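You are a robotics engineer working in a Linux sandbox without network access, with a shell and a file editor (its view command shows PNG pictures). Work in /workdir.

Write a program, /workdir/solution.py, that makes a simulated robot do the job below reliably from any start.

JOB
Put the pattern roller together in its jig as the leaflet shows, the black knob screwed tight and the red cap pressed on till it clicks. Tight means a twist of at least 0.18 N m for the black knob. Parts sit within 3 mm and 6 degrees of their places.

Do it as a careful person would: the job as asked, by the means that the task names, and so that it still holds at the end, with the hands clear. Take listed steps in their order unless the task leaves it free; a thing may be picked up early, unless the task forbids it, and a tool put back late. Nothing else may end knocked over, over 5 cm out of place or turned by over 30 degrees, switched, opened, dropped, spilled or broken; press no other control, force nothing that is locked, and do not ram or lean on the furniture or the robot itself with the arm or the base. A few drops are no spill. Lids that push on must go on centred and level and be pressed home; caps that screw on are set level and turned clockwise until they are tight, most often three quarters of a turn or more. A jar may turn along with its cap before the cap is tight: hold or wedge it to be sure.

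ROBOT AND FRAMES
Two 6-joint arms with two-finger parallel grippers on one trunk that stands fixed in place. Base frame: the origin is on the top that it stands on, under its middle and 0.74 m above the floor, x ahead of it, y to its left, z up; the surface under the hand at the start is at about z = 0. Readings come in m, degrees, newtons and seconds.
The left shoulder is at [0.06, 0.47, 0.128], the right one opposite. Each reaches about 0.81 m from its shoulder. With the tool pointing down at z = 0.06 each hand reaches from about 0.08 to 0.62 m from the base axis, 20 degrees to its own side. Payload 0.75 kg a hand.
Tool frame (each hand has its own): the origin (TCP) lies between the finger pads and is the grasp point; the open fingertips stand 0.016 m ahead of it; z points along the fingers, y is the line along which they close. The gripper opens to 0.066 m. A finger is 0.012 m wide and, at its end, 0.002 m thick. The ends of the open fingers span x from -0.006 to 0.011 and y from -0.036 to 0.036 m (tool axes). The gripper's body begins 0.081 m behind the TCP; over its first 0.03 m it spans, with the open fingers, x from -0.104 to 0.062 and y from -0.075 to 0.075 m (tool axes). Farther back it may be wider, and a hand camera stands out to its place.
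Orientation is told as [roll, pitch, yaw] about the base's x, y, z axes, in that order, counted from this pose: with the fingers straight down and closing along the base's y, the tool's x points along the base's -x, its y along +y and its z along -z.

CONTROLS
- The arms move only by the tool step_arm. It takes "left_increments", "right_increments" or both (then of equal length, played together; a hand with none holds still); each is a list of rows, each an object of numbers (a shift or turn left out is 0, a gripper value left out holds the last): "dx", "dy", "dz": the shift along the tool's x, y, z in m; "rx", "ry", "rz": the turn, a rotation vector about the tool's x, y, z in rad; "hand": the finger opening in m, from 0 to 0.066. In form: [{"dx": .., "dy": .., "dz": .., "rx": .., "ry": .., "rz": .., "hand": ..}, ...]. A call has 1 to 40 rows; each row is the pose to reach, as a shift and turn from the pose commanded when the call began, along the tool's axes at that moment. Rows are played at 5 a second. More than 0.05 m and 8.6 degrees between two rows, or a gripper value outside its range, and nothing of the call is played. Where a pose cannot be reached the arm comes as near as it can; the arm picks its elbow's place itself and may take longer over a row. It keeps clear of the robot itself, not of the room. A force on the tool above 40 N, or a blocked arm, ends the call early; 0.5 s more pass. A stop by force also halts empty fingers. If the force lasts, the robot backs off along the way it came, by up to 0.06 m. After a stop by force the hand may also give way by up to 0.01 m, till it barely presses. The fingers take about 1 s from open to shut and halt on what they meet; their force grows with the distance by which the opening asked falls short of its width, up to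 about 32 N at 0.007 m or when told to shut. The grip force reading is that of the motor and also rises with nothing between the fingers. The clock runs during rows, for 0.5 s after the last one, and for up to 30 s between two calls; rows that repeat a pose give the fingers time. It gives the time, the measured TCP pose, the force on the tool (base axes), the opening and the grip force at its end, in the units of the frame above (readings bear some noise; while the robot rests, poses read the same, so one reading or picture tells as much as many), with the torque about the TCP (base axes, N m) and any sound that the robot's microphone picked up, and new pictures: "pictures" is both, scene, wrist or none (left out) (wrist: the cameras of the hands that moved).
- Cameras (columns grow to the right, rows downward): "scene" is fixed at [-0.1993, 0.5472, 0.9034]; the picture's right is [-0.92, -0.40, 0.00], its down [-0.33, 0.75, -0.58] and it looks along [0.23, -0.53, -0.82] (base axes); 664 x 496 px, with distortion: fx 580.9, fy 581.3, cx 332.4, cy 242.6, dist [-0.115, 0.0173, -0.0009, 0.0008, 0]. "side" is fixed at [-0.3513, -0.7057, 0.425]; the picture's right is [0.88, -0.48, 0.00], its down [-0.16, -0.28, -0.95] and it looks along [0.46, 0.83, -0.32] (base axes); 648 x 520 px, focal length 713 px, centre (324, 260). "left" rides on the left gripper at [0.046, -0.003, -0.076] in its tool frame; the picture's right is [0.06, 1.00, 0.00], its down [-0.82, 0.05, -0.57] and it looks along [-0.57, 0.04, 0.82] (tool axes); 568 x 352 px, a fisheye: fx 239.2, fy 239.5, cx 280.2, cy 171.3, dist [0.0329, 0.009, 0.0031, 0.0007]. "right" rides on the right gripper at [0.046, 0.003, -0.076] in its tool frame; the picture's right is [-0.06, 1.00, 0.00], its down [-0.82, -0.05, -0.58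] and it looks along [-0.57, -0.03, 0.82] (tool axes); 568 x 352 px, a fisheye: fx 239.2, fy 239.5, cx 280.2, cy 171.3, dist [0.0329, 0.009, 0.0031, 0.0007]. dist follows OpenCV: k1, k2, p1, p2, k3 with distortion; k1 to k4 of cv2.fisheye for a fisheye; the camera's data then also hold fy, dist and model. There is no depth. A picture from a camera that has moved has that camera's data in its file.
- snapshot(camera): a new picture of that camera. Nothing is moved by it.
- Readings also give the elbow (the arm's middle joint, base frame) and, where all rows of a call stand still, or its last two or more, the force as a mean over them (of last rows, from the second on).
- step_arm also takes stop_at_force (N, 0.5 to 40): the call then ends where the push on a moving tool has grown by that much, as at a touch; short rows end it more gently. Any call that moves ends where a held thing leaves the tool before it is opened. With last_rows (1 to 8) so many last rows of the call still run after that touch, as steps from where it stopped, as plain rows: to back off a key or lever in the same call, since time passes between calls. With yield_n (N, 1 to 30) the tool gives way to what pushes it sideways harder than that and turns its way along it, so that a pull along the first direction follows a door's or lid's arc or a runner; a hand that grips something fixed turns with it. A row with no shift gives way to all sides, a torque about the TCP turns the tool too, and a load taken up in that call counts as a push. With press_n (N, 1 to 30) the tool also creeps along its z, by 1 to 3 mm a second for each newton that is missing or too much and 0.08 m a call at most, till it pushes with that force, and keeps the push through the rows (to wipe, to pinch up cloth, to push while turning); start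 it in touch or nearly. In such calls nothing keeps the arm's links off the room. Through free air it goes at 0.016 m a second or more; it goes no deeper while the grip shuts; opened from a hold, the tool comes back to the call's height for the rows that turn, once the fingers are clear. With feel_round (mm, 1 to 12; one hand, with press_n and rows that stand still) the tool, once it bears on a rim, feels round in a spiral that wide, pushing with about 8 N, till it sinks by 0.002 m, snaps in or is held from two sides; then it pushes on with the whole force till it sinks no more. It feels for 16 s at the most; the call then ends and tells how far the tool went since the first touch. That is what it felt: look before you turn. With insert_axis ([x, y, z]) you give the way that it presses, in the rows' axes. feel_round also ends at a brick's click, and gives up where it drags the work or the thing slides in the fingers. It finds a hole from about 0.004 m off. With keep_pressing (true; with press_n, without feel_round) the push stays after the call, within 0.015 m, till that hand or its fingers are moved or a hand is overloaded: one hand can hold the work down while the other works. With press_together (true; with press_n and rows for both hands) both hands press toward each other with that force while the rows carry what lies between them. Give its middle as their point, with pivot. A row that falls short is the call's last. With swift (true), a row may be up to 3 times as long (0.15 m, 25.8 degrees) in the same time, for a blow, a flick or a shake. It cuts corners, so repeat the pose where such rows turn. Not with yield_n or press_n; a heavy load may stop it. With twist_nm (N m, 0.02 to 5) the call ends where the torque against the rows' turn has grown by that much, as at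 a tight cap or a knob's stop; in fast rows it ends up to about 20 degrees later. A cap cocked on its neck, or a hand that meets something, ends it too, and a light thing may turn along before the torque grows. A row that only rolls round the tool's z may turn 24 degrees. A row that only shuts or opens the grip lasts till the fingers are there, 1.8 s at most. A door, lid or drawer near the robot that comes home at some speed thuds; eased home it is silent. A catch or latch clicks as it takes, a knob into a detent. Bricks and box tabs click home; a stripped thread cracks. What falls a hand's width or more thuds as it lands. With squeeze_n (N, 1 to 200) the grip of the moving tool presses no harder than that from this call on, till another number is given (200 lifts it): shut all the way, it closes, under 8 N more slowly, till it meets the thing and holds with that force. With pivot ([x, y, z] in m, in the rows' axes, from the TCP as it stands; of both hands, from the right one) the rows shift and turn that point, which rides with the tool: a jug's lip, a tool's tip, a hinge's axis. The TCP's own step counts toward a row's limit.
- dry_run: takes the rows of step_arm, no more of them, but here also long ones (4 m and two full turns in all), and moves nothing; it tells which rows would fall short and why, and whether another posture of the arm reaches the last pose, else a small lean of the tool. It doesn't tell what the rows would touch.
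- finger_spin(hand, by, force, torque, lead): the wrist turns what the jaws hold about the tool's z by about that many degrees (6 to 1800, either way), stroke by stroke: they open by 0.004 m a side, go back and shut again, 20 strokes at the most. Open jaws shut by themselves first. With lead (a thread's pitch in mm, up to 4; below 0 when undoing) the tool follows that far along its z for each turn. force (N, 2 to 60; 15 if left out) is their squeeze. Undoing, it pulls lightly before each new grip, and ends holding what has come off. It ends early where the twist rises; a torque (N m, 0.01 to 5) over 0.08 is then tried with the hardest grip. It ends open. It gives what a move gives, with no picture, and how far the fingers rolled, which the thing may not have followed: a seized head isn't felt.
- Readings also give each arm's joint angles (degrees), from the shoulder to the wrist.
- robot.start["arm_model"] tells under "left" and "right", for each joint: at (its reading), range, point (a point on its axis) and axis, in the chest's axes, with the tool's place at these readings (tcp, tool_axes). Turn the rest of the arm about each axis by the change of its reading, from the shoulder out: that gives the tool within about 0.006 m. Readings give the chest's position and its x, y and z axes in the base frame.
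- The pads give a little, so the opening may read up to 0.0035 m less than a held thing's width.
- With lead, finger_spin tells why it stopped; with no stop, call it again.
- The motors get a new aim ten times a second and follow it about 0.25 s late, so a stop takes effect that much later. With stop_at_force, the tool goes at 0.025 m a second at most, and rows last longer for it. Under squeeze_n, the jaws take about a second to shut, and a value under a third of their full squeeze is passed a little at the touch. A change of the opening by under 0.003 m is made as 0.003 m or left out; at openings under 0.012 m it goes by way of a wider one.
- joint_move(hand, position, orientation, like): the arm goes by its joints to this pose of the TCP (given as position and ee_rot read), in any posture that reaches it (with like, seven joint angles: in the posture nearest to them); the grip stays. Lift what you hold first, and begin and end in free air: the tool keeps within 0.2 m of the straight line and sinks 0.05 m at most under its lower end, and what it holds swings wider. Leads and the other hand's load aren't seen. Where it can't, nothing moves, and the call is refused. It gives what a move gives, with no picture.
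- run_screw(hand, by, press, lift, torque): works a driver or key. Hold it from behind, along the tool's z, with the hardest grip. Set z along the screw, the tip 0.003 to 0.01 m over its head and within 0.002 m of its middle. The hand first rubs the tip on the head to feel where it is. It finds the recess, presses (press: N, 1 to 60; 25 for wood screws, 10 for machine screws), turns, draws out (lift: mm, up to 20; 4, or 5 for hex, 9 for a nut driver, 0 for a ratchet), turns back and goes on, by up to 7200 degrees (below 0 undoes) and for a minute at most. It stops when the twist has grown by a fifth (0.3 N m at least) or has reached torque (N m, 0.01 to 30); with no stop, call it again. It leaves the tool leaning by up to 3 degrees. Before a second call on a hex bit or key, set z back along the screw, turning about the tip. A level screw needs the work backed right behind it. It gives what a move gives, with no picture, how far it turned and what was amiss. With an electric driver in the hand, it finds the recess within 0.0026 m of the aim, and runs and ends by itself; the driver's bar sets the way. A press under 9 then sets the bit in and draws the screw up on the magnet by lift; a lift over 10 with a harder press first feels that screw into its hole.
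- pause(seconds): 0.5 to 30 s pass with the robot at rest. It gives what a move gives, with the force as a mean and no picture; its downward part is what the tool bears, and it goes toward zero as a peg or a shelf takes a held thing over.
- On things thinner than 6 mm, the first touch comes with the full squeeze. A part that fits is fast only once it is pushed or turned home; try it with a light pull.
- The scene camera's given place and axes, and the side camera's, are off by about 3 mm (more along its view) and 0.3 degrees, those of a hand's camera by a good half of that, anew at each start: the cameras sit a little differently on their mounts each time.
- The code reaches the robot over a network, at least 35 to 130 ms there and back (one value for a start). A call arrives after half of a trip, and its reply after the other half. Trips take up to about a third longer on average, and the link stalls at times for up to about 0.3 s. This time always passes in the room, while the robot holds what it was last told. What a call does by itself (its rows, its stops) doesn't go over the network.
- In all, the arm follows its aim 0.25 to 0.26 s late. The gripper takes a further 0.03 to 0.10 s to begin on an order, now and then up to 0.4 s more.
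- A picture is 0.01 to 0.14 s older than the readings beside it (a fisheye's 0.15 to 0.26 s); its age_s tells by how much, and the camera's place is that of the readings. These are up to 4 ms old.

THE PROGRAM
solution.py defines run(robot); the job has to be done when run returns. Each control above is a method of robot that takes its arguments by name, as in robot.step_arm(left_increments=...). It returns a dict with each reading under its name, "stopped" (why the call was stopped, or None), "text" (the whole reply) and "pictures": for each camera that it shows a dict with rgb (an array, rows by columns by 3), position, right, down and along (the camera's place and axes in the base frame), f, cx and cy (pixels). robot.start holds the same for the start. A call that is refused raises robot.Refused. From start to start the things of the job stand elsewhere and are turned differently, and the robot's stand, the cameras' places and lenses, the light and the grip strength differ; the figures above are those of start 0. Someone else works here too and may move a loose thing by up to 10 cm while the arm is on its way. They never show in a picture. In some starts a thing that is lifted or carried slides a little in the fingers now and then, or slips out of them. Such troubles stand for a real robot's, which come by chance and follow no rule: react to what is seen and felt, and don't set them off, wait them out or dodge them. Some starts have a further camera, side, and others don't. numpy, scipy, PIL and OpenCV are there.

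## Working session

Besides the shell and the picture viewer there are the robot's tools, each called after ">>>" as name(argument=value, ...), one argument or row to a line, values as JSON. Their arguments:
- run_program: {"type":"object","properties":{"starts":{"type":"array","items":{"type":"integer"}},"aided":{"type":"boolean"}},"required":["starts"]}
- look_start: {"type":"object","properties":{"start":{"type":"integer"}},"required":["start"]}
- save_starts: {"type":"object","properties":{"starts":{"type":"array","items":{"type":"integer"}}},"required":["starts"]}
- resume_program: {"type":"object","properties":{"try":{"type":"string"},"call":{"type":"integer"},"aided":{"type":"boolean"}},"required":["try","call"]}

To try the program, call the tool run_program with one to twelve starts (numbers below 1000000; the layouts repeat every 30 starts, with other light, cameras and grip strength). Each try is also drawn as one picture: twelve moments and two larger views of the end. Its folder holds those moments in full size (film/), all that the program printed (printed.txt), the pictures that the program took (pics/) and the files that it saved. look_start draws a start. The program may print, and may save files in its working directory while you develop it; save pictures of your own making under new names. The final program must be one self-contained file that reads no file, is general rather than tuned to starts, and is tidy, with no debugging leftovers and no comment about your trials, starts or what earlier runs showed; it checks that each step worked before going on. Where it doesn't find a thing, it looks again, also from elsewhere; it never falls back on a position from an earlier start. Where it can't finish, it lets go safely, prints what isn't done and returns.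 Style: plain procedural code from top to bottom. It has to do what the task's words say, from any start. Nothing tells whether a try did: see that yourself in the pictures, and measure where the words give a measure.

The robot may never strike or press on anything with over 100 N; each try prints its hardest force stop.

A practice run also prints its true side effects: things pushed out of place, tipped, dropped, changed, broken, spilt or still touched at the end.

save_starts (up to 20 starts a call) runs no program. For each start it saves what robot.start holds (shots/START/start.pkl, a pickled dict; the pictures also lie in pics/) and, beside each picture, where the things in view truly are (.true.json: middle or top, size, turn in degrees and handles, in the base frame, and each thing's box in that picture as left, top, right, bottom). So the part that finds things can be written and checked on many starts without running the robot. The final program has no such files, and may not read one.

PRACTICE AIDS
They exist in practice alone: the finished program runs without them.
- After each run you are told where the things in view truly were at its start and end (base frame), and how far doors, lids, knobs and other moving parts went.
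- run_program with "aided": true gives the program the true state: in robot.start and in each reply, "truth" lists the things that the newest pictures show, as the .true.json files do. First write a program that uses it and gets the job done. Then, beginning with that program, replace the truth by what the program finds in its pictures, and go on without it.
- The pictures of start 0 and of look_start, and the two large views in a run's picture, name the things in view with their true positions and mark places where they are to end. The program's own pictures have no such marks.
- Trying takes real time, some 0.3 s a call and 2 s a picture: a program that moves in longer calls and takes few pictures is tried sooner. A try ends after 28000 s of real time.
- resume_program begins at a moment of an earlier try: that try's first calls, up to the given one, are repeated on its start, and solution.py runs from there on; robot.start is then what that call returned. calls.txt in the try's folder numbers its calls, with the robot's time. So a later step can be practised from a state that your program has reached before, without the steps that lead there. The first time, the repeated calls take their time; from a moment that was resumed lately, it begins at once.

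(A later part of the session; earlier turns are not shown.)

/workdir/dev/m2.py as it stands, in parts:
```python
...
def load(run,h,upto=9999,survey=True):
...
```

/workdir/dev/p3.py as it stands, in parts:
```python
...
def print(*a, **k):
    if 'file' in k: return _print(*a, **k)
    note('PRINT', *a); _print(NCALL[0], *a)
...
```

>>> run_program(
  starts=[101,79,103,104,105,106,107,108,109,110,111,112],
)

```text
start 101: the program ran to its end; ended at 903 s after 458 calls; force stops 0; side effects: none; picture: runs/032_start101/film.png
truly, at the start (base frame, m): blue wave ring middle [0.14, 0.212, 0.015], turned -91.0 degrees; orange diamond ring middle [0.046, 0.298, 0.015], turned -79.0 degrees; teal bubble ring middle [0.141, 0.296, 0.015], turned -67.0 degrees; red zigzag ring middle [0.045, 0.213, 0.015], turned -55.0 degrees; brass collar middle [0.07, 0.359, 0.012], turned 89.0 degrees; brass collar middle [0.12, 0.358, 0.012], turned 89.0 degrees; square core middle [0.137, -0.172, 0.036], turned -104.0 degrees; ink roller middle [0.121, -0.235, 0.044], turned -104.0 degrees; wooden grip middle [0.105, -0.298, 0.044], turned -104.0 degrees; side plate middle [0.001, -0.205, 0.019], turned -104.0 degrees; black knob middle [0.053, -0.259, 0.017], turned 76.0 degrees; red axle cap middle [0.073, -0.182, 0.016], turned 76.0 degrees; pattern roller leaflet middle [0.422, -0.054, 0.133], turned -84.0 degrees; roller frame middle [0.125, 0.03, 0.072], turned -90.0 degrees; roller jig middle [0.125, 0.03, 0.015], turned -90.0 degrees; ring board middle [0.091, 0.275, 0.004], turned -91.0 degrees
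truly, at the end (base frame, m): blue wave ring middle [0.125, 0.088, 0.045], turned -90.0 degrees; orange diamond ring middle [0.126, 0.087, 0.059], turned -90.0 degrees; teal bubble ring middle [0.126, 0.087, 0.073], turned -90.0 degrees; red zigzag ring middle [0.126, 0.088, 0.087], turned -90.0 degrees; brass collar middle [0.125, 0.088, 0.098], turned 79.0 degrees; brass collar middle [0.125, 0.087, 0.035], turned 80.0 degrees; square core middle [0.125, 0.088, 0.066], turned -90.0 degrees; ink roller middle [0.125, 0.048, 0.067], turned -104.0 degrees; wooden grip middle [0.125, -0.027, 0.067], turned -106.0 degrees; side plate middle [0.126, 0.031, 0.106], turned -90.0 degrees; black knob middle [0.125, -0.027, 0.118], turned 36.0 degrees; red axle cap middle [0.126, 0.088, 0.117], turned 75.0 degrees; ring board middle [0.092, 0.268, 0.004], turned -91.0 degrees; large blue pan middle [0.197, -0.432, 0.008], turned -88.0 degrees; large pink pan middle [0.27, -0.432, 0.008], turned -84.0 degrees; large red pan middle [0.197, -0.492, 0.008], turned -94.0 degrees
86 blue ring: it is not where it was seen
458 The roller is put together.

start 79: the program ran to its end; ended at 844 s after 411 calls; force stops 0; side effects: none; picture: runs/032_start79/film.png
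truly, at the start (base frame, m): blue wave ring middle [0.156, 0.208, 0.015], turned -98.0 degrees; orange diamond ring middle [0.073, 0.305, 0.015], turned -86.0 degrees; teal bubble ring middle [0.168, 0.292, 0.015], turned -74.0 degrees; red zigzag ring middle [0.062, 0.221, 0.015], turned -62.0 degrees; brass collar middle [0.104, 0.362, 0.012], turned 82.0 degrees; brass collar middle [0.154, 0.356, 0.012], turned 82.0 degrees; square core middle [0.137, -0.165, 0.036], turned -109.0 degrees; ink roller middle [0.115, -0.226, 0.044], turned -109.0 degrees; wooden grip middle [0.094, -0.288, 0.044], turned -109.0 degrees; side plate middle [-0.002, -0.186, 0.019], turned -109.0 degrees; black knob middle [0.045, -0.244, 0.017], turned 71.0 degrees; red axle cap middle [0.072, -0.169, 0.016], turned 71.0 degrees; pattern roller leaflet middle [0.404, 0.009, 0.133], turned -72.0 degrees; ring board middle [0.115, 0.277, 0.004], turned -98.0 degrees; roller frame middle [0.125, 0.03, 0.072], turned -90.0 degrees; roller jig middle [0.125, 0.03, 0.015], turned -90.0 degrees
truly, at the end (base frame, m): blue wave ring middle [0.125, 0.086, 0.045], turned -92.0 degrees; orange diamond ring middle [0.125, 0.086, 0.059], turned -92.0 degrees; teal bubble ring middle [0.125, 0.086, 0.073], turned -92.0 degrees; red zigzag ring middle [0.125, 0.086, 0.087], turned -92.0 degrees; brass collar middle [0.125, 0.086, 0.098], turned 61.0 degrees; brass collar middle [0.125, 0.086, 0.035], turned 55.0 degrees; square core middle [0.125, 0.086, 0.066], turned -92.0 degrees; ink roller middle [0.125, 0.046, 0.067], turned -111.0 degrees; wooden grip middle [0.124, -0.029, 0.067], turned -113.0 degrees; side plate middle [0.125, 0.028, 0.106], turned -91.0 degrees; black knob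 middle [0.124, -0.029, 0.118], turned 38.0 degrees; red axle cap middle [0.125, 0.086, 0.117], turned 70.0 degrees; ring board middle [0.115, 0.277, 0.004], turned -98.0 degrees; large blue pan middle [0.197, -0.432, 0.008], turned -88.0 degrees; large pink pan middle [0.27, -0.432, 0.008], turned -84.0 degrees; large red pan middle [0.197, -0.492, 0.008], turned -94.0 degrees
411 The roller is put together.

start 103: the program ran to its end; ended at 853 s after 414 calls; force stops 0; side effects: none; picture: runs/032_start103/film.png
truly, at the start (base frame, m): blue wave ring middle [0.148, 0.214, 0.015], turned -87.0 degrees; orange diamond ring middle [0.048, 0.293, 0.015], turned -75.0 degrees; teal bubble ring middle [0.143, 0.299, 0.015], turned -63.0 degrees; red zigzag ring middle [0.053, 0.208, 0.015], turned -51.0 degrees; brass collar middle [0.068, 0.355, 0.012], turned 93.0 degrees; brass collar middle [0.117, 0.358, 0.012], turned 93.0 degrees; square core middle [0.139, -0.152, 0.036], turned -99.0 degrees; ink roller middle [0.128, -0.216, 0.044], turned -99.0 degrees; wooden grip middle [0.118, -0.28, 0.044], turned -99.0 degrees; side plate middle [0.006, -0.196, 0.019], turned -99.0 degrees; black knob middle [0.063, -0.246, 0.017], turned 81.0 degrees; red axle cap middle [0.075, -0.167, 0.016], turned 81.0 degrees; pattern roller leaflet middle [0.419, 0.051, 0.133], turned -93.0 degrees; roller frame middle [0.125, 0.03, 0.072], turned -90.0 degrees; roller jig middle [0.125, 0.03, 0.015], turned -90.0 degrees; teal t-shirt middle [0.509, 0.553, 0.03], its own corners (two of the hem, then the upper outer ends) [[0.543, 0.542, 0.002], [0.534, 0.484, 0.002], [0.553, 0.521, 0.023], [0.474, 0.553, 0.002]], the middle of its top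 edge [0.476, 0.49, 0.003], 21% lying open
truly, at the end (base frame, m): blue wave ring middle [0.125, 0.086, 0.045], turned -90.0 degrees; orange diamond ring middle [0.125, 0.086, 0.059], turned -90.0 degrees; teal bubble ring middle [0.125, 0.086, 0.073], turned -90.0 degrees; red zigzag ring middle [0.125, 0.086, 0.087], turned -90.0 degrees; brass collar middle [0.125, 0.086, 0.098], turned 86.0 degrees; brass collar middle [0.125, 0.086, 0.035], turned 87.0 degrees; square core middle [0.125, 0.086, 0.066], turned -90.0 degrees; ink roller middle [0.125, 0.046, 0.067], turned -99.0 degrees; wooden grip middle [0.124, -0.028, 0.067], turned -100.0 degrees; side plate middle [0.124, 0.03, 0.106], turned -91.0 degrees; black knob middle [0.124, -0.029, 0.118], turned 48.0 degrees; red axle cap middle [0.125, 0.086, 0.117], turned 80.0 degrees; large blue pan middle [0.197, -0.432, 0.008], turned -88.0 degrees; ring board middle [0.094, 0.274, 0.004], turned -87.0 degrees; large pink pan middle [0.27, -0.432, 0.008], turned -84.0 degrees; large red pan middle [0.197, -0.492, 0.008], turned -94.0 degrees
79 blue ring: it is not where it was seen
414 The roller is put together.

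start 104: the program ran to its end; ended at 830 s after 432 calls; force stops 0; side effects: none; picture: runs/032_start104/film.png
truly, at the start (base frame, m): blue wave ring middle [0.152, 0.21, 0.015], turned -89.0 degrees; orange diamond ring middle [0.055, 0.292, 0.015], turned -77.0 degrees; teal bubble ring middle [0.15, 0.295, 0.015], turned -65.0 degrees; red zigzag ring middle [0.057, 0.207, 0.015], turned -53.0 degrees; brass collar middle [0.076, 0.354, 0.012], turned 91.0 degrees; brass collar middle [0.126, 0.355, 0.012], turned 91.0 degrees; square core middle [0.141, -0.142, 0.036], turned -89.0 degrees; ink roller middle [0.142, -0.207, 0.044], turned -89.0 degrees; wooden grip middle [0.144, -0.272, 0.044], turned -89.0 degrees; side plate middle [0.018, -0.21, 0.019], turned -89.0 degrees; black knob middle [0.083, -0.248, 0.017], turned 91.0 degrees; red axle cap middle [0.081, -0.168, 0.016], turned 91.0 degrees; pattern roller leaflet middle [0.381, 0.064, 0.133], turned -101.0 degrees; roller frame middle [0.125, 0.03, 0.072], turned -90.0 degrees; roller jig middle [0.125, 0.03, 0.015], turned -90.0 degrees; ring board middle [0.1, 0.271, 0.004], turned -89.0 degrees
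truly, at the end (base frame, m): blue wave ring middle [0.125, 0.084, 0.045], turned -90.0 degrees; orange diamond ring middle [0.125, 0.084, 0.059], turned -90.0 degrees; teal bubble ring middle [0.125, 0.084, 0.073], turned -90.0 degrees; red zigzag ring middle [0.125, 0.084, 0.087], turned -90.0 degrees; brass collar middle [0.125, 0.084, 0.098], turned 82.0 degrees; brass collar middle [0.125, 0.084, 0.035], turned 84.0 degrees; square core middle [0.125, 0.084, 0.066], turned -90.0 degrees; ink roller middle [0.125, 0.044, 0.067], turned -90.0 degrees; wooden grip middle [0.124, -0.031, 0.067], turned -90.0 degrees; side plate middle [0.125, 0.028, 0.106], turned -90.0 degrees; black knob middle [0.124, -0.031, 0.118], turned 63.0 degrees; red axle cap middle [0.125, 0.084, 0.117], turned 90.0 degrees; large blue pan middle [0.197, -0.432, 0.008], turned -88.0 degrees; ring board middle [0.1, 0.271, 0.004], turned -89.0 degrees; large pink pan middle [0.27, -0.432, 0.008], turned -84.0 degrees; roller parts board middle [0.079, -0.209, 0.011], turned -89.0 degrees
432 The roller is put together.

start 105: the program ran to its end; ended at 828 s after 403 calls; force stops 0; side effects: none; picture: runs/032_start105/film.png
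truly, at the start (base frame, m): blue wave ring middle [0.151, 0.213, 0.015], turned -92.0 degrees; orange diamond ring middle [0.059, 0.301, 0.015], turned -80.0 degrees; teal bubble ring middle [0.154, 0.298, 0.015], turned -68.0 degrees; red zigzag ring middle [0.056, 0.216, 0.015], turned -56.0 degrees; brass collar middle [0.084, 0.361, 0.012], turned 88.0 degrees; brass collar middle [0.134, 0.359, 0.012], turned 88.0 degrees; square core middle [0.126, -0.14, 0.036], turned -84.0 degrees; ink roller middle [0.132, -0.205, 0.044], turned -84.0 degrees; wooden grip middle [0.139, -0.27, 0.044], turned -84.0 degrees; side plate middle [0.009, -0.218, 0.019], turned -84.0 degrees; black knob middle [0.077, -0.251, 0.017], turned 96.0 degrees; red axle cap middle [0.068, -0.171, 0.016], turned 96.0 degrees; pattern roller leaflet middle [0.43, -0.014, 0.133], turned -102.0 degrees; roller frame middle [0.125, 0.03, 0.072], turned -90.0 degrees; roller jig middle [0.125, 0.03, 0.015], turned -90.0 degrees; ring board middle [0.103, 0.277, 0.004], turned -92.0 degrees
truly, at the end (base frame, m): blue wave ring middle [0.125, 0.088, 0.045], turned -92.0 degrees; orange diamond ring middle [0.125, 0.088, 0.059], turned -91.0 degrees; teal bubble ring middle [0.126, 0.088, 0.073], turned -92.0 degrees; red zigzag ring middle [0.126, 0.088, 0.087], turned -92.0 degrees; brass collar middle [0.125, 0.089, 0.098], turned 96.0 degrees; brass collar middle [0.126, 0.088, 0.035], turned 78.0 degrees; square core middle [0.125, 0.088, 0.066], turned -92.0 degrees; ink roller middle [0.125, 0.049, 0.067], turned -87.0 degrees; wooden grip middle [0.125, -0.026, 0.067], turned -92.0 degrees; side plate middle [0.125, 0.032, 0.106], turned -90.0 degrees; black knob middle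 [0.125, -0.026, 0.118], turned 67.0 degrees; red axle cap middle [0.125, 0.089, 0.117], turned 95.0 degrees; ring board middle [0.103, 0.277, 0.004], turned -92.0 degrees; large blue pan middle [0.197, -0.432, 0.008], turned -88.0 degrees; large pink pan middle [0.27, -0.432, 0.008], turned -84.0 degrees; large red pan middle [0.197, -0.492, 0.008], turned -94.0 degrees
169 collar: it is not where it was seen
403 The roller is put together.

start 106: the program ran to its end; ended at 869 s after 426 calls; force stops 0; side effects: none; picture: runs/032_start106/film.png
truly, at the start (base frame, m): blue wave ring middle [0.148, 0.207, 0.015], turned -90.0 degrees; orange diamond ring middle [0.052, 0.292, 0.015], turned -78.0 degrees; teal bubble ring middle [0.147, 0.292, 0.015], turned -66.0 degrees; red zigzag ring middle [0.053, 0.207, 0.015], turned -54.0 degrees; brass collar middle [0.075, 0.353, 0.012], turned 90.0 degrees; brass collar middle [0.125, 0.353, 0.012], turned 90.0 degrees; square core middle [0.132, -0.135, 0.036], turned -76.0 degrees; ink roller middle [0.147, -0.198, 0.044], turned -76.0 degrees; wooden grip middle [0.162, -0.261, 0.044], turned -76.0 degrees; side plate middle [0.027, -0.227, 0.019], turned -76.0 degrees; black knob middle [0.098, -0.251, 0.017], turned 104.0 degrees; red axle cap middle [0.079, -0.173, 0.016], turned 104.0 degrees; pattern roller leaflet middle [0.431, 0.037, 0.133], turned -110.0 degrees; roller frame middle [0.125, 0.03, 0.072], turned -90.0 degrees; roller jig middle [0.125, 0.03, 0.015], turned -90.0 degrees; ring board middle [0.097, 0.27, 0.004], turned -90.0 degrees
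truly, at the end (base frame, m): blue wave ring middle [0.126, 0.086, 0.045], turned -91.0 degrees; orange diamond ring middle [0.126, 0.085, 0.059], turned -91.0 degrees; teal bubble ring middle [0.126, 0.085, 0.073], turned -91.0 degrees; red zigzag ring middle [0.126, 0.085, 0.087], turned -91.0 degrees; brass collar middle [0.126, 0.086, 0.098], turned 83.0 degrees; brass collar middle [0.126, 0.086, 0.035], turned 68.0 degrees; square core middle [0.126, 0.086, 0.066], turned -91.0 degrees; ink roller middle [0.125, 0.045, 0.067], turned -77.0 degrees; wooden grip middle [0.124, -0.029, 0.067], turned -78.0 degrees; side plate middle [0.125, 0.029, 0.106], turned -91.0 degrees; black knob middle [0.125, -0.029, 0.118], turned 72.0 degrees; red axle cap middle [0.126, 0.086, 0.117], turned 103.0 degrees; large blue pan middle [0.197, -0.432, 0.008], turned -88.0 degrees; ring board middle [0.097, 0.27, 0.004], turned -90.0 degrees; large pink pan middle [0.27, -0.432, 0.008], turned -84.0 degrees; roller parts board middle [0.087, -0.213, 0.011], turned -76.0 degrees
16 collar: stopped in row 7 (left hand): the held thing left the tool; the commanded pose is now the measured one
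426 The roller is put together.

start 107: the program ran to its end; ended at 844 s after 415 calls; force stops 0; side effects: none; picture: runs/032_start107/film.png
truly, at the start (base frame, m): blue wave ring middle [0.148, 0.209, 0.015], turned -90.0 degrees; orange diamond ring middle [0.053, 0.294, 0.015], turned -78.0 degrees; teal bubble ring middle [0.148, 0.294, 0.015], turned -66.0 degrees; red zigzag ring middle [0.053, 0.209, 0.015], turned -54.0 degrees; brass collar middle [0.076, 0.355, 0.012], turned 90.0 degrees; brass collar middle [0.126, 0.355, 0.012], turned 90.0 degrees; square core middle [0.157, -0.138, 0.036], turned -91.0 degrees; ink roller middle [0.155, -0.203, 0.044], turned -91.0 degrees; wooden grip middle [0.154, -0.268, 0.044], turned -91.0 degrees; side plate middle [0.031, -0.2, 0.019], turned -91.0 degrees; black knob middle [0.094, -0.241, 0.017], turned 89.0 degrees; red axle cap middle [0.096, -0.161, 0.016], turned 89.0 degrees; pattern roller leaflet middle [0.379, 0.158, 0.133], turned -87.0 degrees; roller frame middle [0.125, 0.03, 0.072], turned -90.0 degrees; roller jig middle [0.125, 0.03, 0.015], turned -90.0 degrees; ring board middle [0.098, 0.272, 0.004], turned -90.0 degrees
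truly, at the end (base frame, m): blue wave ring middle [0.126, 0.083, 0.045], turned -90.0 degrees; orange diamond ring middle [0.126, 0.084, 0.059], turned -91.0 degrees; teal bubble ring middle [0.126, 0.084, 0.073], turned -90.0 degrees; red zigzag ring middle [0.125, 0.084, 0.087], turned -90.0 degrees; brass collar middle [0.126, 0.084, 0.098], turned 81.0 degrees; brass collar middle [0.126, 0.083, 0.035], turned 82.0 degrees; square core middle [0.126, 0.083, 0.066], turned -90.0 degrees; ink roller middle [0.126, 0.043, 0.067], turned -91.0 degrees; wooden grip middle [0.125, -0.032, 0.067], turned -92.0 degrees; side plate middle [0.126, 0.026, 0.106], turned -91.0 degrees; black knob middle [0.125, -0.032, 0.118], turned 56.0 degrees; red axle cap middle [0.126, 0.083, 0.117], turned 88.0 degrees; large blue pan middle [0.197, -0.432, 0.008], turned -88.0 degrees; ring board middle [0.098, 0.272, 0.004], turned -90.0 degrees; large pink pan middle [0.27, -0.432, 0.008], turned -84.0 degrees; roller parts board middle [0.093, -0.202, 0.011], turned -92.0 degrees
415 The roller is put together.

start 108: the program ran to its end; ended at 828 s after 418 calls; force stops 0; side effects: none; picture: runs/032_start108/film.png
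truly, at the start (base frame, m): blue wave ring middle [0.142, 0.205, 0.015], turned -92.0 degrees; orange diamond ring middle [0.051, 0.294, 0.015], turned -80.0 degrees; teal bubble ring middle [0.146, 0.29, 0.015], turned -68.0 degrees; red zigzag ring middle [0.048, 0.209, 0.015], turned -56.0 degrees; brass collar middle [0.076, 0.354, 0.012], turned 88.0 degrees; brass collar middle [0.126, 0.352, 0.012], turned 88.0 degrees; square core middle [0.169, -0.154, 0.036], turned -103.0 degrees; ink roller middle [0.154, -0.217, 0.044], turned -103.0 degrees; wooden grip middle [0.139, -0.28, 0.044], turned -103.0 degrees; side plate middle [0.034, -0.188, 0.019], turned -103.0 degrees; black knob middle [0.087, -0.242, 0.017], turned 77.0 degrees; red axle cap middle [0.105, -0.164, 0.016], turned 77.0 degrees; pattern roller leaflet middle [0.406, 0.018, 0.133], turned -75.0 degrees; roller frame middle [0.125, 0.03, 0.072], turned -90.0 degrees; roller jig middle [0.125, 0.03, 0.015], turned -90.0 degrees; teal t-shirt middle [0.508, 0.554, 0.03], its own corners (two of the hem, then the upper outer ends) [[0.543, 0.542, 0.002], [0.534, 0.484, 0.002], [0.553, 0.521, 0.023], [0.474, 0.553, 0.002]], the middle of its top edge [0.475, 0.49, 0.003], 21% lying open
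truly, at the end (base frame, m): blue wave ring middle [0.125, 0.086, 0.045], turned -90.0 degrees; orange diamond ring middle [0.125, 0.086, 0.059], turned -90.0 degrees; teal bubble ring middle [0.125, 0.086, 0.073], turned -90.0 degrees; red zigzag ring middle [0.125, 0.086, 0.087], turned -90.0 degrees; brass collar middle [0.125, 0.086, 0.098], turned 81.0 degrees; brass collar middle [0.125, 0.087, 0.035], turned 81.0 degrees; square core middle [0.125, 0.086, 0.066], turned -90.0 degrees; ink roller middle [0.125, 0.046, 0.067], turned -104.0 degrees; wooden grip middle [0.124, -0.029, 0.067], turned -93.0 degrees; side plate middle [0.125, 0.03, 0.106], turned -90.0 degrees; black knob middle [0.124, -0.029, 0.118], turned 31.0 degrees; red axle cap middle [0.125, 0.086, 0.117], turned 75.0 degrees; large blue pan middle [0.197, -0.432, 0.008], turned -88.0 degrees; ring board middle [0.095, 0.27, 0.004], turned -92.0 degrees; large pink pan middle [0.27, -0.432, 0.008], turned -84.0 degrees; roller parts board middle [0.094, -0.203, 0.011], turned -104.0 degrees
153 red ring: it is not where it was seen
418 The roller is put together.

start 109: the program ran to its end; ended at 829 s after 397 calls; force stops 0; side effects: none; picture: runs/032_start109/film.png
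truly, at the start (base frame, m): blue wave ring middle [0.156, 0.208, 0.015], turned -98.0 degrees; orange diamond ring middle [0.073, 0.305, 0.015], turned -86.0 degrees; teal bubble ring middle [0.167, 0.292, 0.015], turned -74.0 degrees; red zigzag ring middle [0.062, 0.221, 0.015], turned -62.0 degrees; brass collar middle [0.104, 0.362, 0.012], turned 82.0 degrees; brass collar middle [0.154, 0.356, 0.012], turned 82.0 degrees; square core middle [0.137, -0.165, 0.036], turned -109.0 degrees; ink roller middle [0.115, -0.226, 0.044], turned -109.0 degrees; wooden grip middle [0.094, -0.288, 0.044], turned -109.0 degrees; side plate middle [-0.002, -0.186, 0.019], turned -109.0 degrees; black knob middle [0.045, -0.244, 0.017], turned 71.0 degrees; red axle cap middle [0.072, -0.169, 0.016], turned 71.0 degrees; pattern roller leaflet middle [0.404, 0.009, 0.133], turned -72.0 degrees; roller frame middle [0.125, 0.03, 0.072], turned -90.0 degrees; roller jig middle [0.125, 0.03, 0.015], turned -90.0 degrees; teal t-shirt middle [0.508, 0.554, 0.03], its own corners (two of the hem, then the upper outer ends) [[0.543, 0.542, 0.002], [0.534, 0.484, 0.002], [0.553, 0.521, 0.023], [0.474, 0.553, 0.002]], the middle of its top edge [0.475, 0.49, 0.003], 21% lying open
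truly, at the end (base frame, m): blue wave ring middle [0.126, 0.086, 0.045], turned -90.0 degrees; orange diamond ring middle [0.126, 0.086, 0.059], turned -90.0 degrees; teal bubble ring middle [0.125, 0.086, 0.073], turned -90.0 degrees; red zigzag ring middle [0.125, 0.086, 0.087], turned -90.0 degrees; brass collar middle [0.125, 0.086, 0.098], turned 63.0 degrees; brass collar middle [0.125, 0.086, 0.035], turned 68.0 degrees; square core middle [0.125, 0.086, 0.066], turned -90.0 degrees; ink roller middle [0.125, 0.046, 0.067], turned -110.0 degrees; wooden grip middle [0.124, -0.029, 0.067], turned -110.0 degrees; side plate middle [0.125, 0.03, 0.106], turned -91.0 degrees; black knob middle [0.124, -0.029, 0.118], turned 26.0 degrees; red axle cap middle [0.125, 0.086, 0.117], turned 70.0 degrees; ring board middle [0.115, 0.277, 0.004], turned -98.0 degrees; large blue pan middle [0.197, -0.432, 0.008], turned -88.0 degrees; large pink pan middle [0.27, -0.432, 0.008], turned -84.0 degrees; large red pan middle [0.197, -0.492, 0.008], turned -94.0 degrees
397 The roller is put together.

start 110: the program ran to its end; ended at 853 s after 433 calls; force stops 0; side effects: none; picture: runs/032_start110/film.png
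truly, at the start (base frame, m): blue wave ring middle [0.15, 0.212, 0.015], turned -90.0 degrees; orange diamond ring middle [0.055, 0.297, 0.015], turned -78.0 degrees; teal bubble ring middle [0.15, 0.297, 0.015], turned -66.0 degrees; red zigzag ring middle [0.055, 0.212, 0.015], turned -54.0 degrees; brass collar middle [0.078, 0.358, 0.012], turned 90.0 degrees; brass collar middle [0.128, 0.358, 0.012], turned 90.0 degrees; square core middle [0.132, -0.124, 0.036], turned -87.0 degrees; ink roller middle [0.135, -0.189, 0.044], turned -87.0 degrees; wooden grip middle [0.138, -0.254, 0.044], turned -87.0 degrees; side plate middle [0.011, -0.195, 0.019], turned -87.0 degrees; black knob middle [0.077, -0.232, 0.017], turned 93.0 degrees; red axle cap middle [0.073, -0.152, 0.016], turned 93.0 degrees; pattern roller leaflet middle [0.391, -0.069, 0.133], turned -93.0 degrees; roller frame middle [0.125, 0.03, 0.072], turned -90.0 degrees; roller jig middle [0.125, 0.03, 0.015], turned -90.0 degrees; teal t-shirt middle [0.508, 0.554, 0.03], its own corners (two of the hem, then the upper outer ends) [[0.543, 0.542, 0.002], [0.534, 0.484, 0.002], [0.553, 0.521, 0.023], [0.474, 0.553, 0.002]], the middle of its top edge [0.475, 0.49, 0.003], 21% lying open
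truly, at the end (base frame, m): blue wave ring middle [0.125, 0.086, 0.045], turned -91.0 degrees; orange diamond ring middle [0.125, 0.086, 0.059], turned -91.0 degrees; teal bubble ring middle [0.125, 0.085, 0.073], turned -91.0 degrees; red zigzag ring middle [0.125, 0.085, 0.087], turned -91.0 degrees; brass collar middle [0.125, 0.086, 0.098], turned 78.0 degrees; brass collar middle [0.125, 0.086, 0.035], turned 80.0 degrees; square core middle [0.125, 0.086, 0.066], turned -91.0 degrees; ink roller middle [0.125, 0.046, 0.067], turned -88.0 degrees; wooden grip middle [0.124, -0.029, 0.067], turned -88.0 degrees; side plate middle [0.124, 0.03, 0.106], turned -91.0 degrees; black knob middle [0.124, -0.029, 0.118], turned 62.0 degrees; red axle cap middle [0.125, 0.086, 0.117], turned 92.0 degrees; large blue pan middle [0.197, -0.432, 0.008], turned -88.0 degrees; ring board middle [0.1, 0.275, 0.004], turned -90.0 degrees; large pink pan middle [0.27, -0.432, 0.008], turned -84.0 degrees; large red pan middle [0.197, -0.492, 0.008], turned -94.0 degrees
433 The roller is put together.

start 111: the program ran to its end; ended at 878 s after 449 calls; force stops 0; side effects: none; picture: runs/032_start111/film.png
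truly, at the start (base frame, m): blue wave ring middle [0.144, 0.211, 0.015], turned -91.0 degrees; orange diamond ring middle [0.05, 0.298, 0.015], turned -79.0 degrees; teal bubble ring middle [0.145, 0.296, 0.015], turned -67.0 degrees; red zigzag ring middle [0.049, 0.213, 0.015], turned -55.0 degrees; brass collar middle [0.074, 0.359, 0.012], turned 89.0 degrees; brass collar middle [0.124, 0.358, 0.012], turned 89.0 degrees; square core middle [0.128, -0.165, 0.036], turned -98.0 degrees; ink roller middle [0.119, -0.229, 0.044], turned -98.0 degrees; wooden grip middle [0.11, -0.293, 0.044], turned -98.0 degrees; side plate middle [-0.004, -0.212, 0.019], turned -98.0 degrees; black knob middle [0.054, -0.26, 0.017], turned 82.0 degrees; red axle cap middle [0.065, -0.181, 0.016], turned 82.0 degrees; pattern roller leaflet middle [0.414, 0.022, 0.133], turned -88.0 degrees; roller frame middle [0.125, 0.03, 0.072], turned -90.0 degrees; roller jig middle [0.125, 0.03, 0.015], turned -90.0 degrees; ring board middle [0.095, 0.275, 0.004], turned -91.0 degrees
truly, at the end (base frame, m): blue wave ring middle [0.126, 0.086, 0.045], turned -91.0 degrees; orange diamond ring middle [0.126, 0.086, 0.059], turned -91.0 degrees; teal bubble ring middle [0.126, 0.086, 0.073], turned -91.0 degrees; red zigzag ring middle [0.126, 0.086, 0.087], turned -91.0 degrees; brass collar middle [0.126, 0.086, 0.098], turned 80.0 degrees; brass collar middle [0.126, 0.086, 0.035], turned 83.0 degrees; square core middle [0.126, 0.086, 0.066], turned -91.0 degrees; ink roller middle [0.125, 0.046, 0.067], turned -97.0 degrees; wooden grip middle [0.125, -0.029, 0.067], turned -98.0 degrees; side plate middle [0.125, 0.03, 0.106], turned -90.0 degrees; black knob middle [0.125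, -0.029, 0.118], turned 50.0 degrees; red axle cap middle [0.126, 0.086, 0.117], turned 81.0 degrees; large blue pan middle [0.197, -0.432, 0.008], turned -88.0 degrees; ring board middle [0.095, 0.275, 0.004], turned -91.0 degrees; large pink pan middle [0.27, -0.432, 0.008], turned -84.0 degrees; large red pan middle [0.197, -0.492, 0.008], turned -94.0 degrees
449 The roller is put together.

start 112: the program ran to its end; ended at 880 s after 427 calls; force stops 0; side effects: none; picture: runs/032_start112/film.png
truly, at the start (base frame, m): blue wave ring middle [0.15, 0.212, 0.015], turned -90.0 degrees; orange diamond ring middle [0.055, 0.297, 0.015], turned -78.0 degrees; teal bubble ring middle [0.15, 0.297, 0.015], turned -66.0 degrees; red zigzag ring middle [0.055, 0.212, 0.015], turned -54.0 degrees; brass collar middle [0.078, 0.358, 0.012], turned 90.0 degrees; brass collar middle [0.128, 0.358, 0.012], turned 90.0 degrees; square core middle [0.133, -0.143, 0.036], turned -95.0 degrees; ink roller middle [0.128, -0.208, 0.044], turned -95.0 degrees; wooden grip middle [0.122, -0.273, 0.044], turned -95.0 degrees; side plate middle [0.004, -0.198, 0.019], turned -95.0 degrees; black knob middle [0.065, -0.243, 0.017], turned 85.0 degrees; red axle cap middle [0.071, -0.163, 0.016], turned 85.0 degrees; pattern roller leaflet middle [0.431, 0.023, 0.133], turned -89.0 degrees; roller frame middle [0.125, 0.03, 0.072], turned -90.0 degrees; roller jig middle [0.125, 0.03, 0.015], turned -90.0 degrees; ring board middle [0.1, 0.275, 0.004], turned -90.0 degrees
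truly, at the end (base frame, m): blue wave ring middle [0.125, 0.085, 0.045], turned -91.0 degrees; orange diamond ring middle [0.126, 0.085, 0.059], turned -90.0 degrees; teal bubble ring middle [0.126, 0.085, 0.073], turned -90.0 degrees; red zigzag ring middle [0.126, 0.085, 0.087], turned -90.0 degrees; brass collar middle [0.125, 0.085, 0.098], turned 82.0 degrees; brass collar middle [0.125, 0.085, 0.035], turned 82.0 degrees; square core middle [0.125, 0.085, 0.066], turned -90.0 degrees; ink roller middle [0.125, 0.045, 0.067], turned -94.0 degrees; wooden grip middle [0.124, -0.03, 0.067], turned -90.0 degrees; side plate middle [0.125, 0.028, 0.106], turned -91.0 degrees; black knob middle [0.124, -0.03, 0.118], turned 42.0 degrees; red axle cap middle [0.125, 0.085, 0.117], turned 84.0 degrees; ring board middle [0.1, 0.275, 0.004], turned -90.0 degrees; large blue pan middle [0.197, -0.432, 0.008], turned -88.0 degrees; large pink pan middle [0.27, -0.432, 0.008], turned -84.0 degrees; large red pan middle [0.197, -0.492, 0.008], turned -94.0 degrees
427 The roller is put together.
```

```bash
cd /workdir; cat dev/hook.py | cut -c1-220; for r in runs/032_start*; do echo $r $(grep -c . $r/trace.txt) $(grep -o "snap\|click" $r/calls.txt | sort | uniq -c) ; grep "roll " $r/trace.txt | tail -4 | cut -c1-70; done
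```

```text
# ---- development logging (not part of the final file)
import pickle, copy, time
LOG = []; FITS = []
U = np.array([1000, 1000, 1000, 57.3, 57.3, 57.3])
np.set_printoptions(suppress=True, linewidth=220, precision=1)
TRACE = open('trace.txt', 'w')
NCALL = [0]; WALL = {}; NOW = [0]; T0 = time.time()
def note(*a):
    print(NCALL[0], *a, file=TRACE, flush=True)
class Spy:
    def __init__(s, robot): s._r = robot; s.start = robot.start; s.Refused = robot.Refused; LOG.append(('start', None, robot.start))
    def __getattr__(s, name):
        def f(**kw):
            t0 = time.time()
            try: r = getattr(s._r, name)(**kw)
            except s.Refused as e: note('REFUSED', name, e); raise
            NCALL[0] += 1; key = name + ('P' if r.get('pictures') else ''); w = WALL.setdefault(key, [0, 0]); w[0] += 1; w[1] += time.time() - t0; NOW[0] = r.get('time_s', NOW[0])
            LOG.append((name, kw, dict(r)))
            t = r['text']; extra = [l for l in t.split('\n') if l and not l.startswith(('time_s', 'left_', 'right_', 'chest', 'truth', 'pictures', 'The picture')) and 'joints allow' not in l]
            if name == 'dry_run': note('dry', t[:150])
            elif r.get('stopped') or (extra and not r.get('pictures')) or 'sound' in t or 'short' in t: note('TEXT', name, r.get('stopped'), extra)
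            return r
        return f
def checkpoint(arms, to_do):
    keep = {s: {k: copy.deepcopy(v) for k, v in vars(a).items() if k not in ('robot', 'other', 'arms', 'to_do', 'around', 'part_sort', 'bare')} for s, a in arms.items()}
    pickle.dump((keep, len(to_do), NCALL[0]), open('state_%d.pkl' % NCALL[0], 'wb')); note('CHECKPOINT t=%s wall=%.0f' % (NOW[0], time.time() - T0))
def dump():
    note('WALL', round(time.time() - T0), {k: (v[0], round(v[1])) for k, v in WALL.items()})
    pickle.dump(LOG, open('log.pkl', 'wb')); pickle.dump(FITS, open('fits.pkl', 'wb'))
def _wrap(name, after):
    old = globals()[name]
    def new(*a, **kw):
        r = old(*a, **kw); after(r, *a, **kw); return r
    globals()[name] = new
def _move(r, arm, *targets, **kw):
    o, a = miss_of(arm, targets[-1]); s = ''
    if arm.load and arm.jig is not None:
        w = step_of(upright(inv(jig_pose(arm))) @ tool_pose(arm) @ arm.load.pose @ shift(yaw=-arm.load.yaw)) * U
        if abs(w[0]) < 10: s = 'foot %s' % (step_of(inv(jig_pose(arm)) @ tool_pose(arm) @ arm.load.pose @ shift(yaw=-arm.load.yaw)) * U)
    note('mv', arm.side[0], 'F' if kw.get('free', True) else 'c', targets[-1][:3, 3] * 1000, 'miss', o * 1000, '%.1f' % (a / DEG), 'F', r[arm.side + '_contact_force'], s)
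_wrap('move', _move)
LAST = [None]
def _fit(r, view, shape, *a, **kw):
    name = next((k for k, s in KINDS.items() if s.shape is shape or s.fallen and s.fallen.shape is shape), 'fingers'); LAST[0] = r
    if r.count: FITS.append((NCALL[0], name, r.edges.pixels.astype(np.float32), (abs(r.miss) < 1) & (r.found > .25), r.share, r.pose))
_wrap('fit', _fit)
def _sh(): return '%.2f/%d' % (LAST[0].share, LAST[0].count)
_wrap('track_jig', lambda r, arm, *a, **k: note('jig', r, _sh(), step_of(jig_pose(arm)) * U))
_wrap('track_part', lambda r, arm, *a: note('part', r, _sh(), step_of(part_pose(arm)) * U))
_wrap('see_load', lambda r, arm, *a: note('load', r, ['%.2f/%d' % (f[4], f[3].sum()) for f in FITS[-2:]], step_of(inv(HOLD) @ arm.load.pose @ pose((0, 0, 0), np.diag([-1., 1, -1])))[:3] * 1000, 'up', arm.load.pose[:2, 2]
_wrap('survey', lambda r, arm, *a, **k: note('survey', len(arm.bare), [(next(k + '*' * (s is not t.sort) for k, s in KINDS.items() if s is t.sort or s.fallen is t.sort), np.round(t.pose[:3, 3] * 1000).astype(int).tolist(
_wrap('plan_grasp', lambda r, *a: note('plan', r and {k: round(float(v), 3) for k, v in vars(r).items() if k not in ('stand', 'aside', 'onward')}, r and r.aside[:2, 3] * 1000, r and hasattr(r.onward, 'goal') and step_of(
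_wrap('see_placed', lambda r, arm, step, *a: note('PLACED', step.name, r is not None, _sh(), step_of(inv(inv(camera_pose(arm)) @ jig_pose(arm)) @ LAST[0].pose) * U))
def make_steps():
    return [SimpleNamespace(name=name, sort=KINDS[name], side=side, y=y * MM, entry=entry * MM, seat=seat * MM, depth=depth * MM, misses=[], setbacks=0, carrier=None, left_at=None)
            for name, side, y, entry, seat, depth in LEAFLET]
def restore(robot, blob):
    import base64, zlib
    keep, left, n = pickle.loads(zlib.decompress(base64.b64decode(blob))); NCALL[0] = n; LOG.extend([('skip', None, {})] * (n - 1) + [LOG[0]])
    arms = {s: SimpleNamespace(**k) for s, k in keep.items()}; steps = make_steps(); to_do = steps[len(steps) - left:]
    placed = [SimpleNamespace(sort=s.sort, pose=p) for s, p in zip(steps, keep['left']['placed'])]
    for side, other in (('left', 'right'), ('right', 'left')):
        a = arms[side]; a.robot, a.other, a.placed, a.to_do, a.around = robot, arms[other], placed, to_do, []
        if a.load: a.load.sort = to_do[0].sort
        a.heard = ''; a.busy = getattr(a, 'busy', side == 'right')
    return arms, to_do
runs/032_start101 574
448 roll 159 True -0.31 0.031 [128.2 -26.8 131.2]
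449 roll 4 False 0.32 0.031 [127.5 -26.8 131.3]
450 roll 4 False 0.38 0.031 [127.4 -26.6 131.2]
451 roll 4 False 0.36 0.0307 [127.  -26.3 131.2]
runs/032_start103 531
404 roll 4 False 0.27 0.0301 [119.3 -31.5 128. ]
405 roll 4 False 0.29 0.0295 [119.2 -31.8 128.1]
406 roll 4 False 0.4 0.0295 [119.2 -31.8 128.1]
407 roll 4 False 0.46 0.0295 [119.1 -31.9 128.2]
runs/032_start104 545
422 roll 4 False 0.3 0.0306 [130.5 -35.5 133.1]
423 roll 4 False 0.35 0.0305 [130.5 -35.2 133. ]
424 roll 4 False 0.13 0.0298 [130.5 -35.5 133. ]
425 roll 4 False 0.34 0.0296 [130.6 -35.2 133. ]
runs/032_start105 513
391 roll 160 False 0.15 0.0298 [123.3 -25.  131. ]
394 roll 159 True -0.31 0.0295 [123.3 -24.3 131.2]
395 roll 4 False 0.34 0.0295 [122.9 -24.3 131.3]
396 roll 4 False 0.37 0.0295 [122.9 -24.4 131.3]
runs/032_start106 537
414 roll 159 False 0.12 0.0308 [132.4 -31.4 128.3]
417 roll 159 True -0.27 0.0296 [132.4 -32.1 127.8]
418 roll 4 False 0.36 0.0296 [131.8 -32.3 127.8]
419 roll 4 False 0.4 0.0296 [131.8 -32.2 127.8]
runs/032_start107 527
405 roll 4 False 0.32 0.0296 [135.7 -32.9 126.6]
406 roll 4 False 0.31 0.0296 [135.7 -32.8 126.5]
407 roll 4 False 0.4 0.0296 [135.8 -32.7 126.5]
408 roll 4 False 0.41 0.0296 [135.9 -32.6 126.5]
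runs/032_start108 534
408 roll 159 True -0.28 0.031 [120.8 -28.  127.3]
409 roll 4 False 0.32 0.031 [120.6 -27.9 127.3]
410 roll 4 False 0.35 0.031 [120.6 -27.8 127.3]
411 roll 4 False 0.39 0.031 [120.6 -28.  127.3]
runs/032_start109 510
385 roll 159 False 0.06 0.0308 [126.1 -31.5 135.3]
388 roll 159 True -0.21 0.0295 [125.8 -31.7 135.6]
389 roll 4 False 0.34 0.0295 [125.8 -31.7 135.6]
390 roll 4 False 0.36 0.0295 [125.8 -31.7 135.6]
runs/032_start110 548
423 roll 4 False 0.28 0.03 [119.9 -27.8 127.8]
424 roll 4 False 0.3 0.0297 [120.  -27.8 127.7]
425 roll 4 False 0.35 0.0297 [119.9 -27.9 127.8]
426 roll 4 False 0.43 0.0294 [120.1 -27.7 127.7]
runs/032_start111 567
439 roll 159 True -0.24 0.0307 [131.  -26.9 126.9]
440 roll 4 False 0.26 0.0307 [130.4 -26.6 126.8]
441 roll 4 False 0.35 0.0307 [130.2 -26.6 126.8]
442 roll 4 False 0.38 0.0307 [130.  -26.6 126.8]
runs/032_start112 538
415 roll 159 False 0.07 0.0295 [115.  -30.9 134.7]
418 roll 159 True -0.25 0.0293 [115.4 -30.6 134.9]
419 roll 4 False 0.34 0.0295 [114.9 -30.9 134.8]
420 roll 4 False 0.32 0.0293 [114.9 -31.  134.8]
runs/032_start79 522
401 roll 159 True -0.28 0.0295 [126.3 -31.8 127. ]
402 roll 4 False 0.3 0.0295 [126.4 -31.9 127. ]
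403 roll 4 False 0.33 0.0295 [126.3 -32.  127. ]
404 roll 4 False 0.34 0.0295 [126.3 -32.2 127. ]
```

View /workdir/runs/032_start106/film.png

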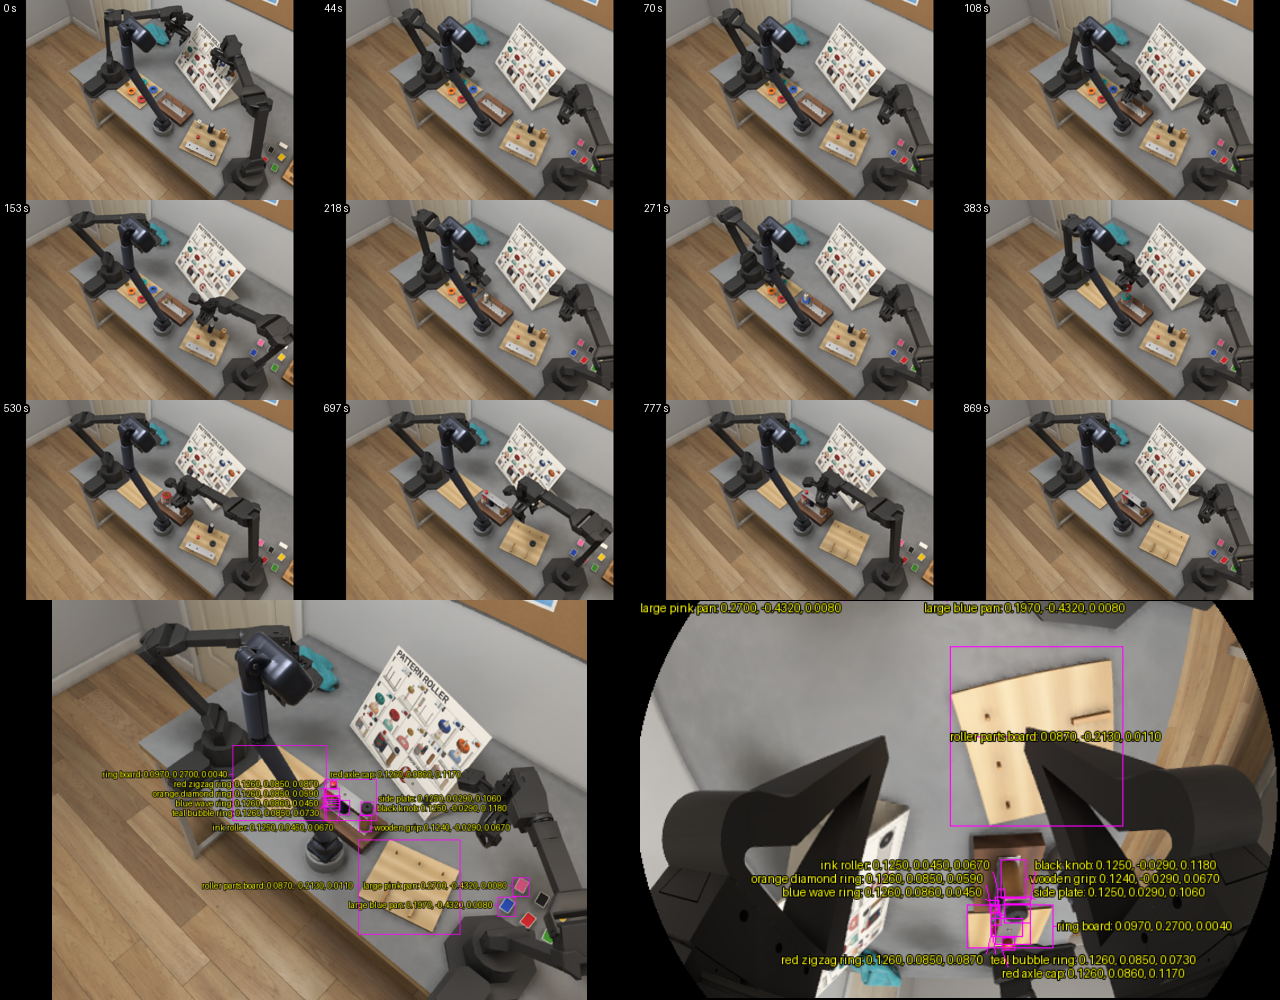

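```bash
cd /workdir; cat > dev/knob.py <<'E'
import sys,glob,re,pickle,numpy as np
for r in sorted(glob.glob('runs/%s_start*'%sys.argv[1])):
    L=[l.split() for l in open(r+'/trace.txt') if ' roll ' in l]
    idle=[float(l[4]) for l in L if l[3]=='False' and int(l[2])>100]
    fin=[float(l[4]) for l in L if int(l[2])==4]
    log=pickle.load(open(r+'/log.pkl','rb'))
    heard=[(i,x[2].get('heard')) for i,x in enumerate(log) if x[2].get('heard')]
    print(r[-8:], 'idle',' '.join('%.0f'%(100*v) for v in idle),'| fin',' '.join('%.0f'%(100*v) for v in fin), heard)
E
python dev/knob.py 032
```

```text
start101 idle 10 13 16 14 13 16 11 13 11 12 11 12 10 | fin 32 38 36 [(364, 'snap')]
start103 idle 16 12 9 12 9 13 6 12 14 8 11 10 10 | fin 33 30 27 29 40 46 [(320, 'snap')]
start104 idle 9 15 4 8 10 11 12 8 12 6 7 8 11 | fin 30 35 13 34 [(331, 'snap')]
start105 idle 10 9 9 12 10 12 6 9 10 8 10 10 15 | fin 34 37 [(308, 'snap')]
start106 idle 7 12 7 10 9 10 9 13 6 6 11 10 12 | fin 36 40 [(339, 'snap')]
start107 idle 12 8 9 9 9 13 11 12 9 12 12 12 13 | fin 32 31 40 41 [(335, 'snap')]
start108 idle 10 10 12 9 9 8 14 8 6 10 6 13 13 | fin 32 35 39 [(326, 'snap')]
start109 idle 11 7 8 7 10 9 7 7 11 11 10 8 6 | fin 34 36 [(306, 'snap')]
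start110 idle 11 9 12 8 10 8 14 8 12 12 10 8 15 | fin 28 30 35 43 [(337, 'snap')]
start111 idle 10 8 10 8 9 6 5 3 8 8 7 10 7 | fin 26 35 38 [(365, 'snap')]
start112 idle 9 8 8 10 8 9 8 11 9 8 9 8 7 | fin 34 32 [(334, 'snap')]
_start79 idle 10 6 9 10 12 9 15 7 8 6 14 8 12 | fin 30 33 34 [(328, 'snap')]
```

```bash
cd /workdir
awk 'length>120{print FILENAME":"FNR": "length}' src/*.py | wc -l; awk 'length>120{print FILENAME":"FNR": "length}' src/*.py | tr '\n' ' '; echo; cat runs/0{23,24,26,28,32}*/printed.txt | grep -v "put together" | sed 's/^[0-9]* //' | cut -c1-90 | sort | uniq -c | sort -rn | head -30; cat dev/sub.py
```

```text
27
src/20_shapes.py:97: 124 src/25_things.py:41: 129 src/25_things.py:64: 126 src/25_things.py:92: 126 src/30_vision.py:31: 121 src/30_vision.py:99: 122 src/30_vision.py:154: 123 src/30_vision.py:167: 126 src/30_vision.py:176: 127 src/40_belief.py:17: 121 src/40_belief.py:140: 128 src/40_belief.py:184: 131 src/50_motion.py:65: 123 src/50_motion.py:131: 123 src/50_motion.py:150: 125 src/50_motion.py:201: 128 src/60_plan.py:28: 124 src/60_plan.py:45: 121 src/60_plan.py:93: 121 src/60_plan.py:132: 121 src/60_plan.py:138: 123 src/70_find.py:41: 129 src/70_find.py:60: 124 src/70_find.py:62: 125 src/80_work.py:72: 127 src/80_work.py:183: 124 src/85_fasten.py:37: 121 
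     19 collar: the arm fell short
      9 side plate: it is nowhere to be had
      6 collar: it is not where it was seen
      4 collar: it sticks above its seat
      3 collar: the fingers did not close on it
      3 collar: stopped in row 2 (left hand): the force on the tool passed its limit at 40 N (the 
      3 collar: it is nowhere to be had
      3 blue ring: it is not where it was seen
      2 red ring: it is not where it was seen
      2 orange ring: it is not where it was seen
      2 Not done: collar, core, blue ring, orange ring, teal ring, red ring, collar, grip, ink rol
      1 side plate: the jig is not to be found
      1 side plate: stopped in row 6 (right hand): the held thing left the tool; the commanded pos
      1 red cap: it is not where it was seen
      1 collar: stopped in row 7 (left hand): the held thing left the tool; the commanded pose is 
      1 collar: stopped in row 5 (left hand): the held thing left the tool; the commanded pose is 
      1 collar: stopped in row 2 (left hand): the force on the tool passed its limit at 45 N (the 
      1 collar: stopped in row 2 (left hand): the force on the tool passed its limit at 43 N (the 
      1 collar: stopped in row 2 (left hand): the force on the tool passed its limit at 41 N (the 
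      1 Not done: side plate, red cap, knob
      1 Not done: collar, grip, ink roller, side plate, red cap, knob
def sub(f,a,b):
    f='/workdir/'+f; s=open(f).read(); assert s.count(a)==1,(f,a,s.count(a)); open(f,'w').write(s.replace(a,b))
def between(f,a,b,new):
    f='/workdir/'+f; s=open(f).read(); i=s.index(a); j=s.index(b,i) if b else len(s); open(f,'w').write(s[:i]+new+s[j:])
```

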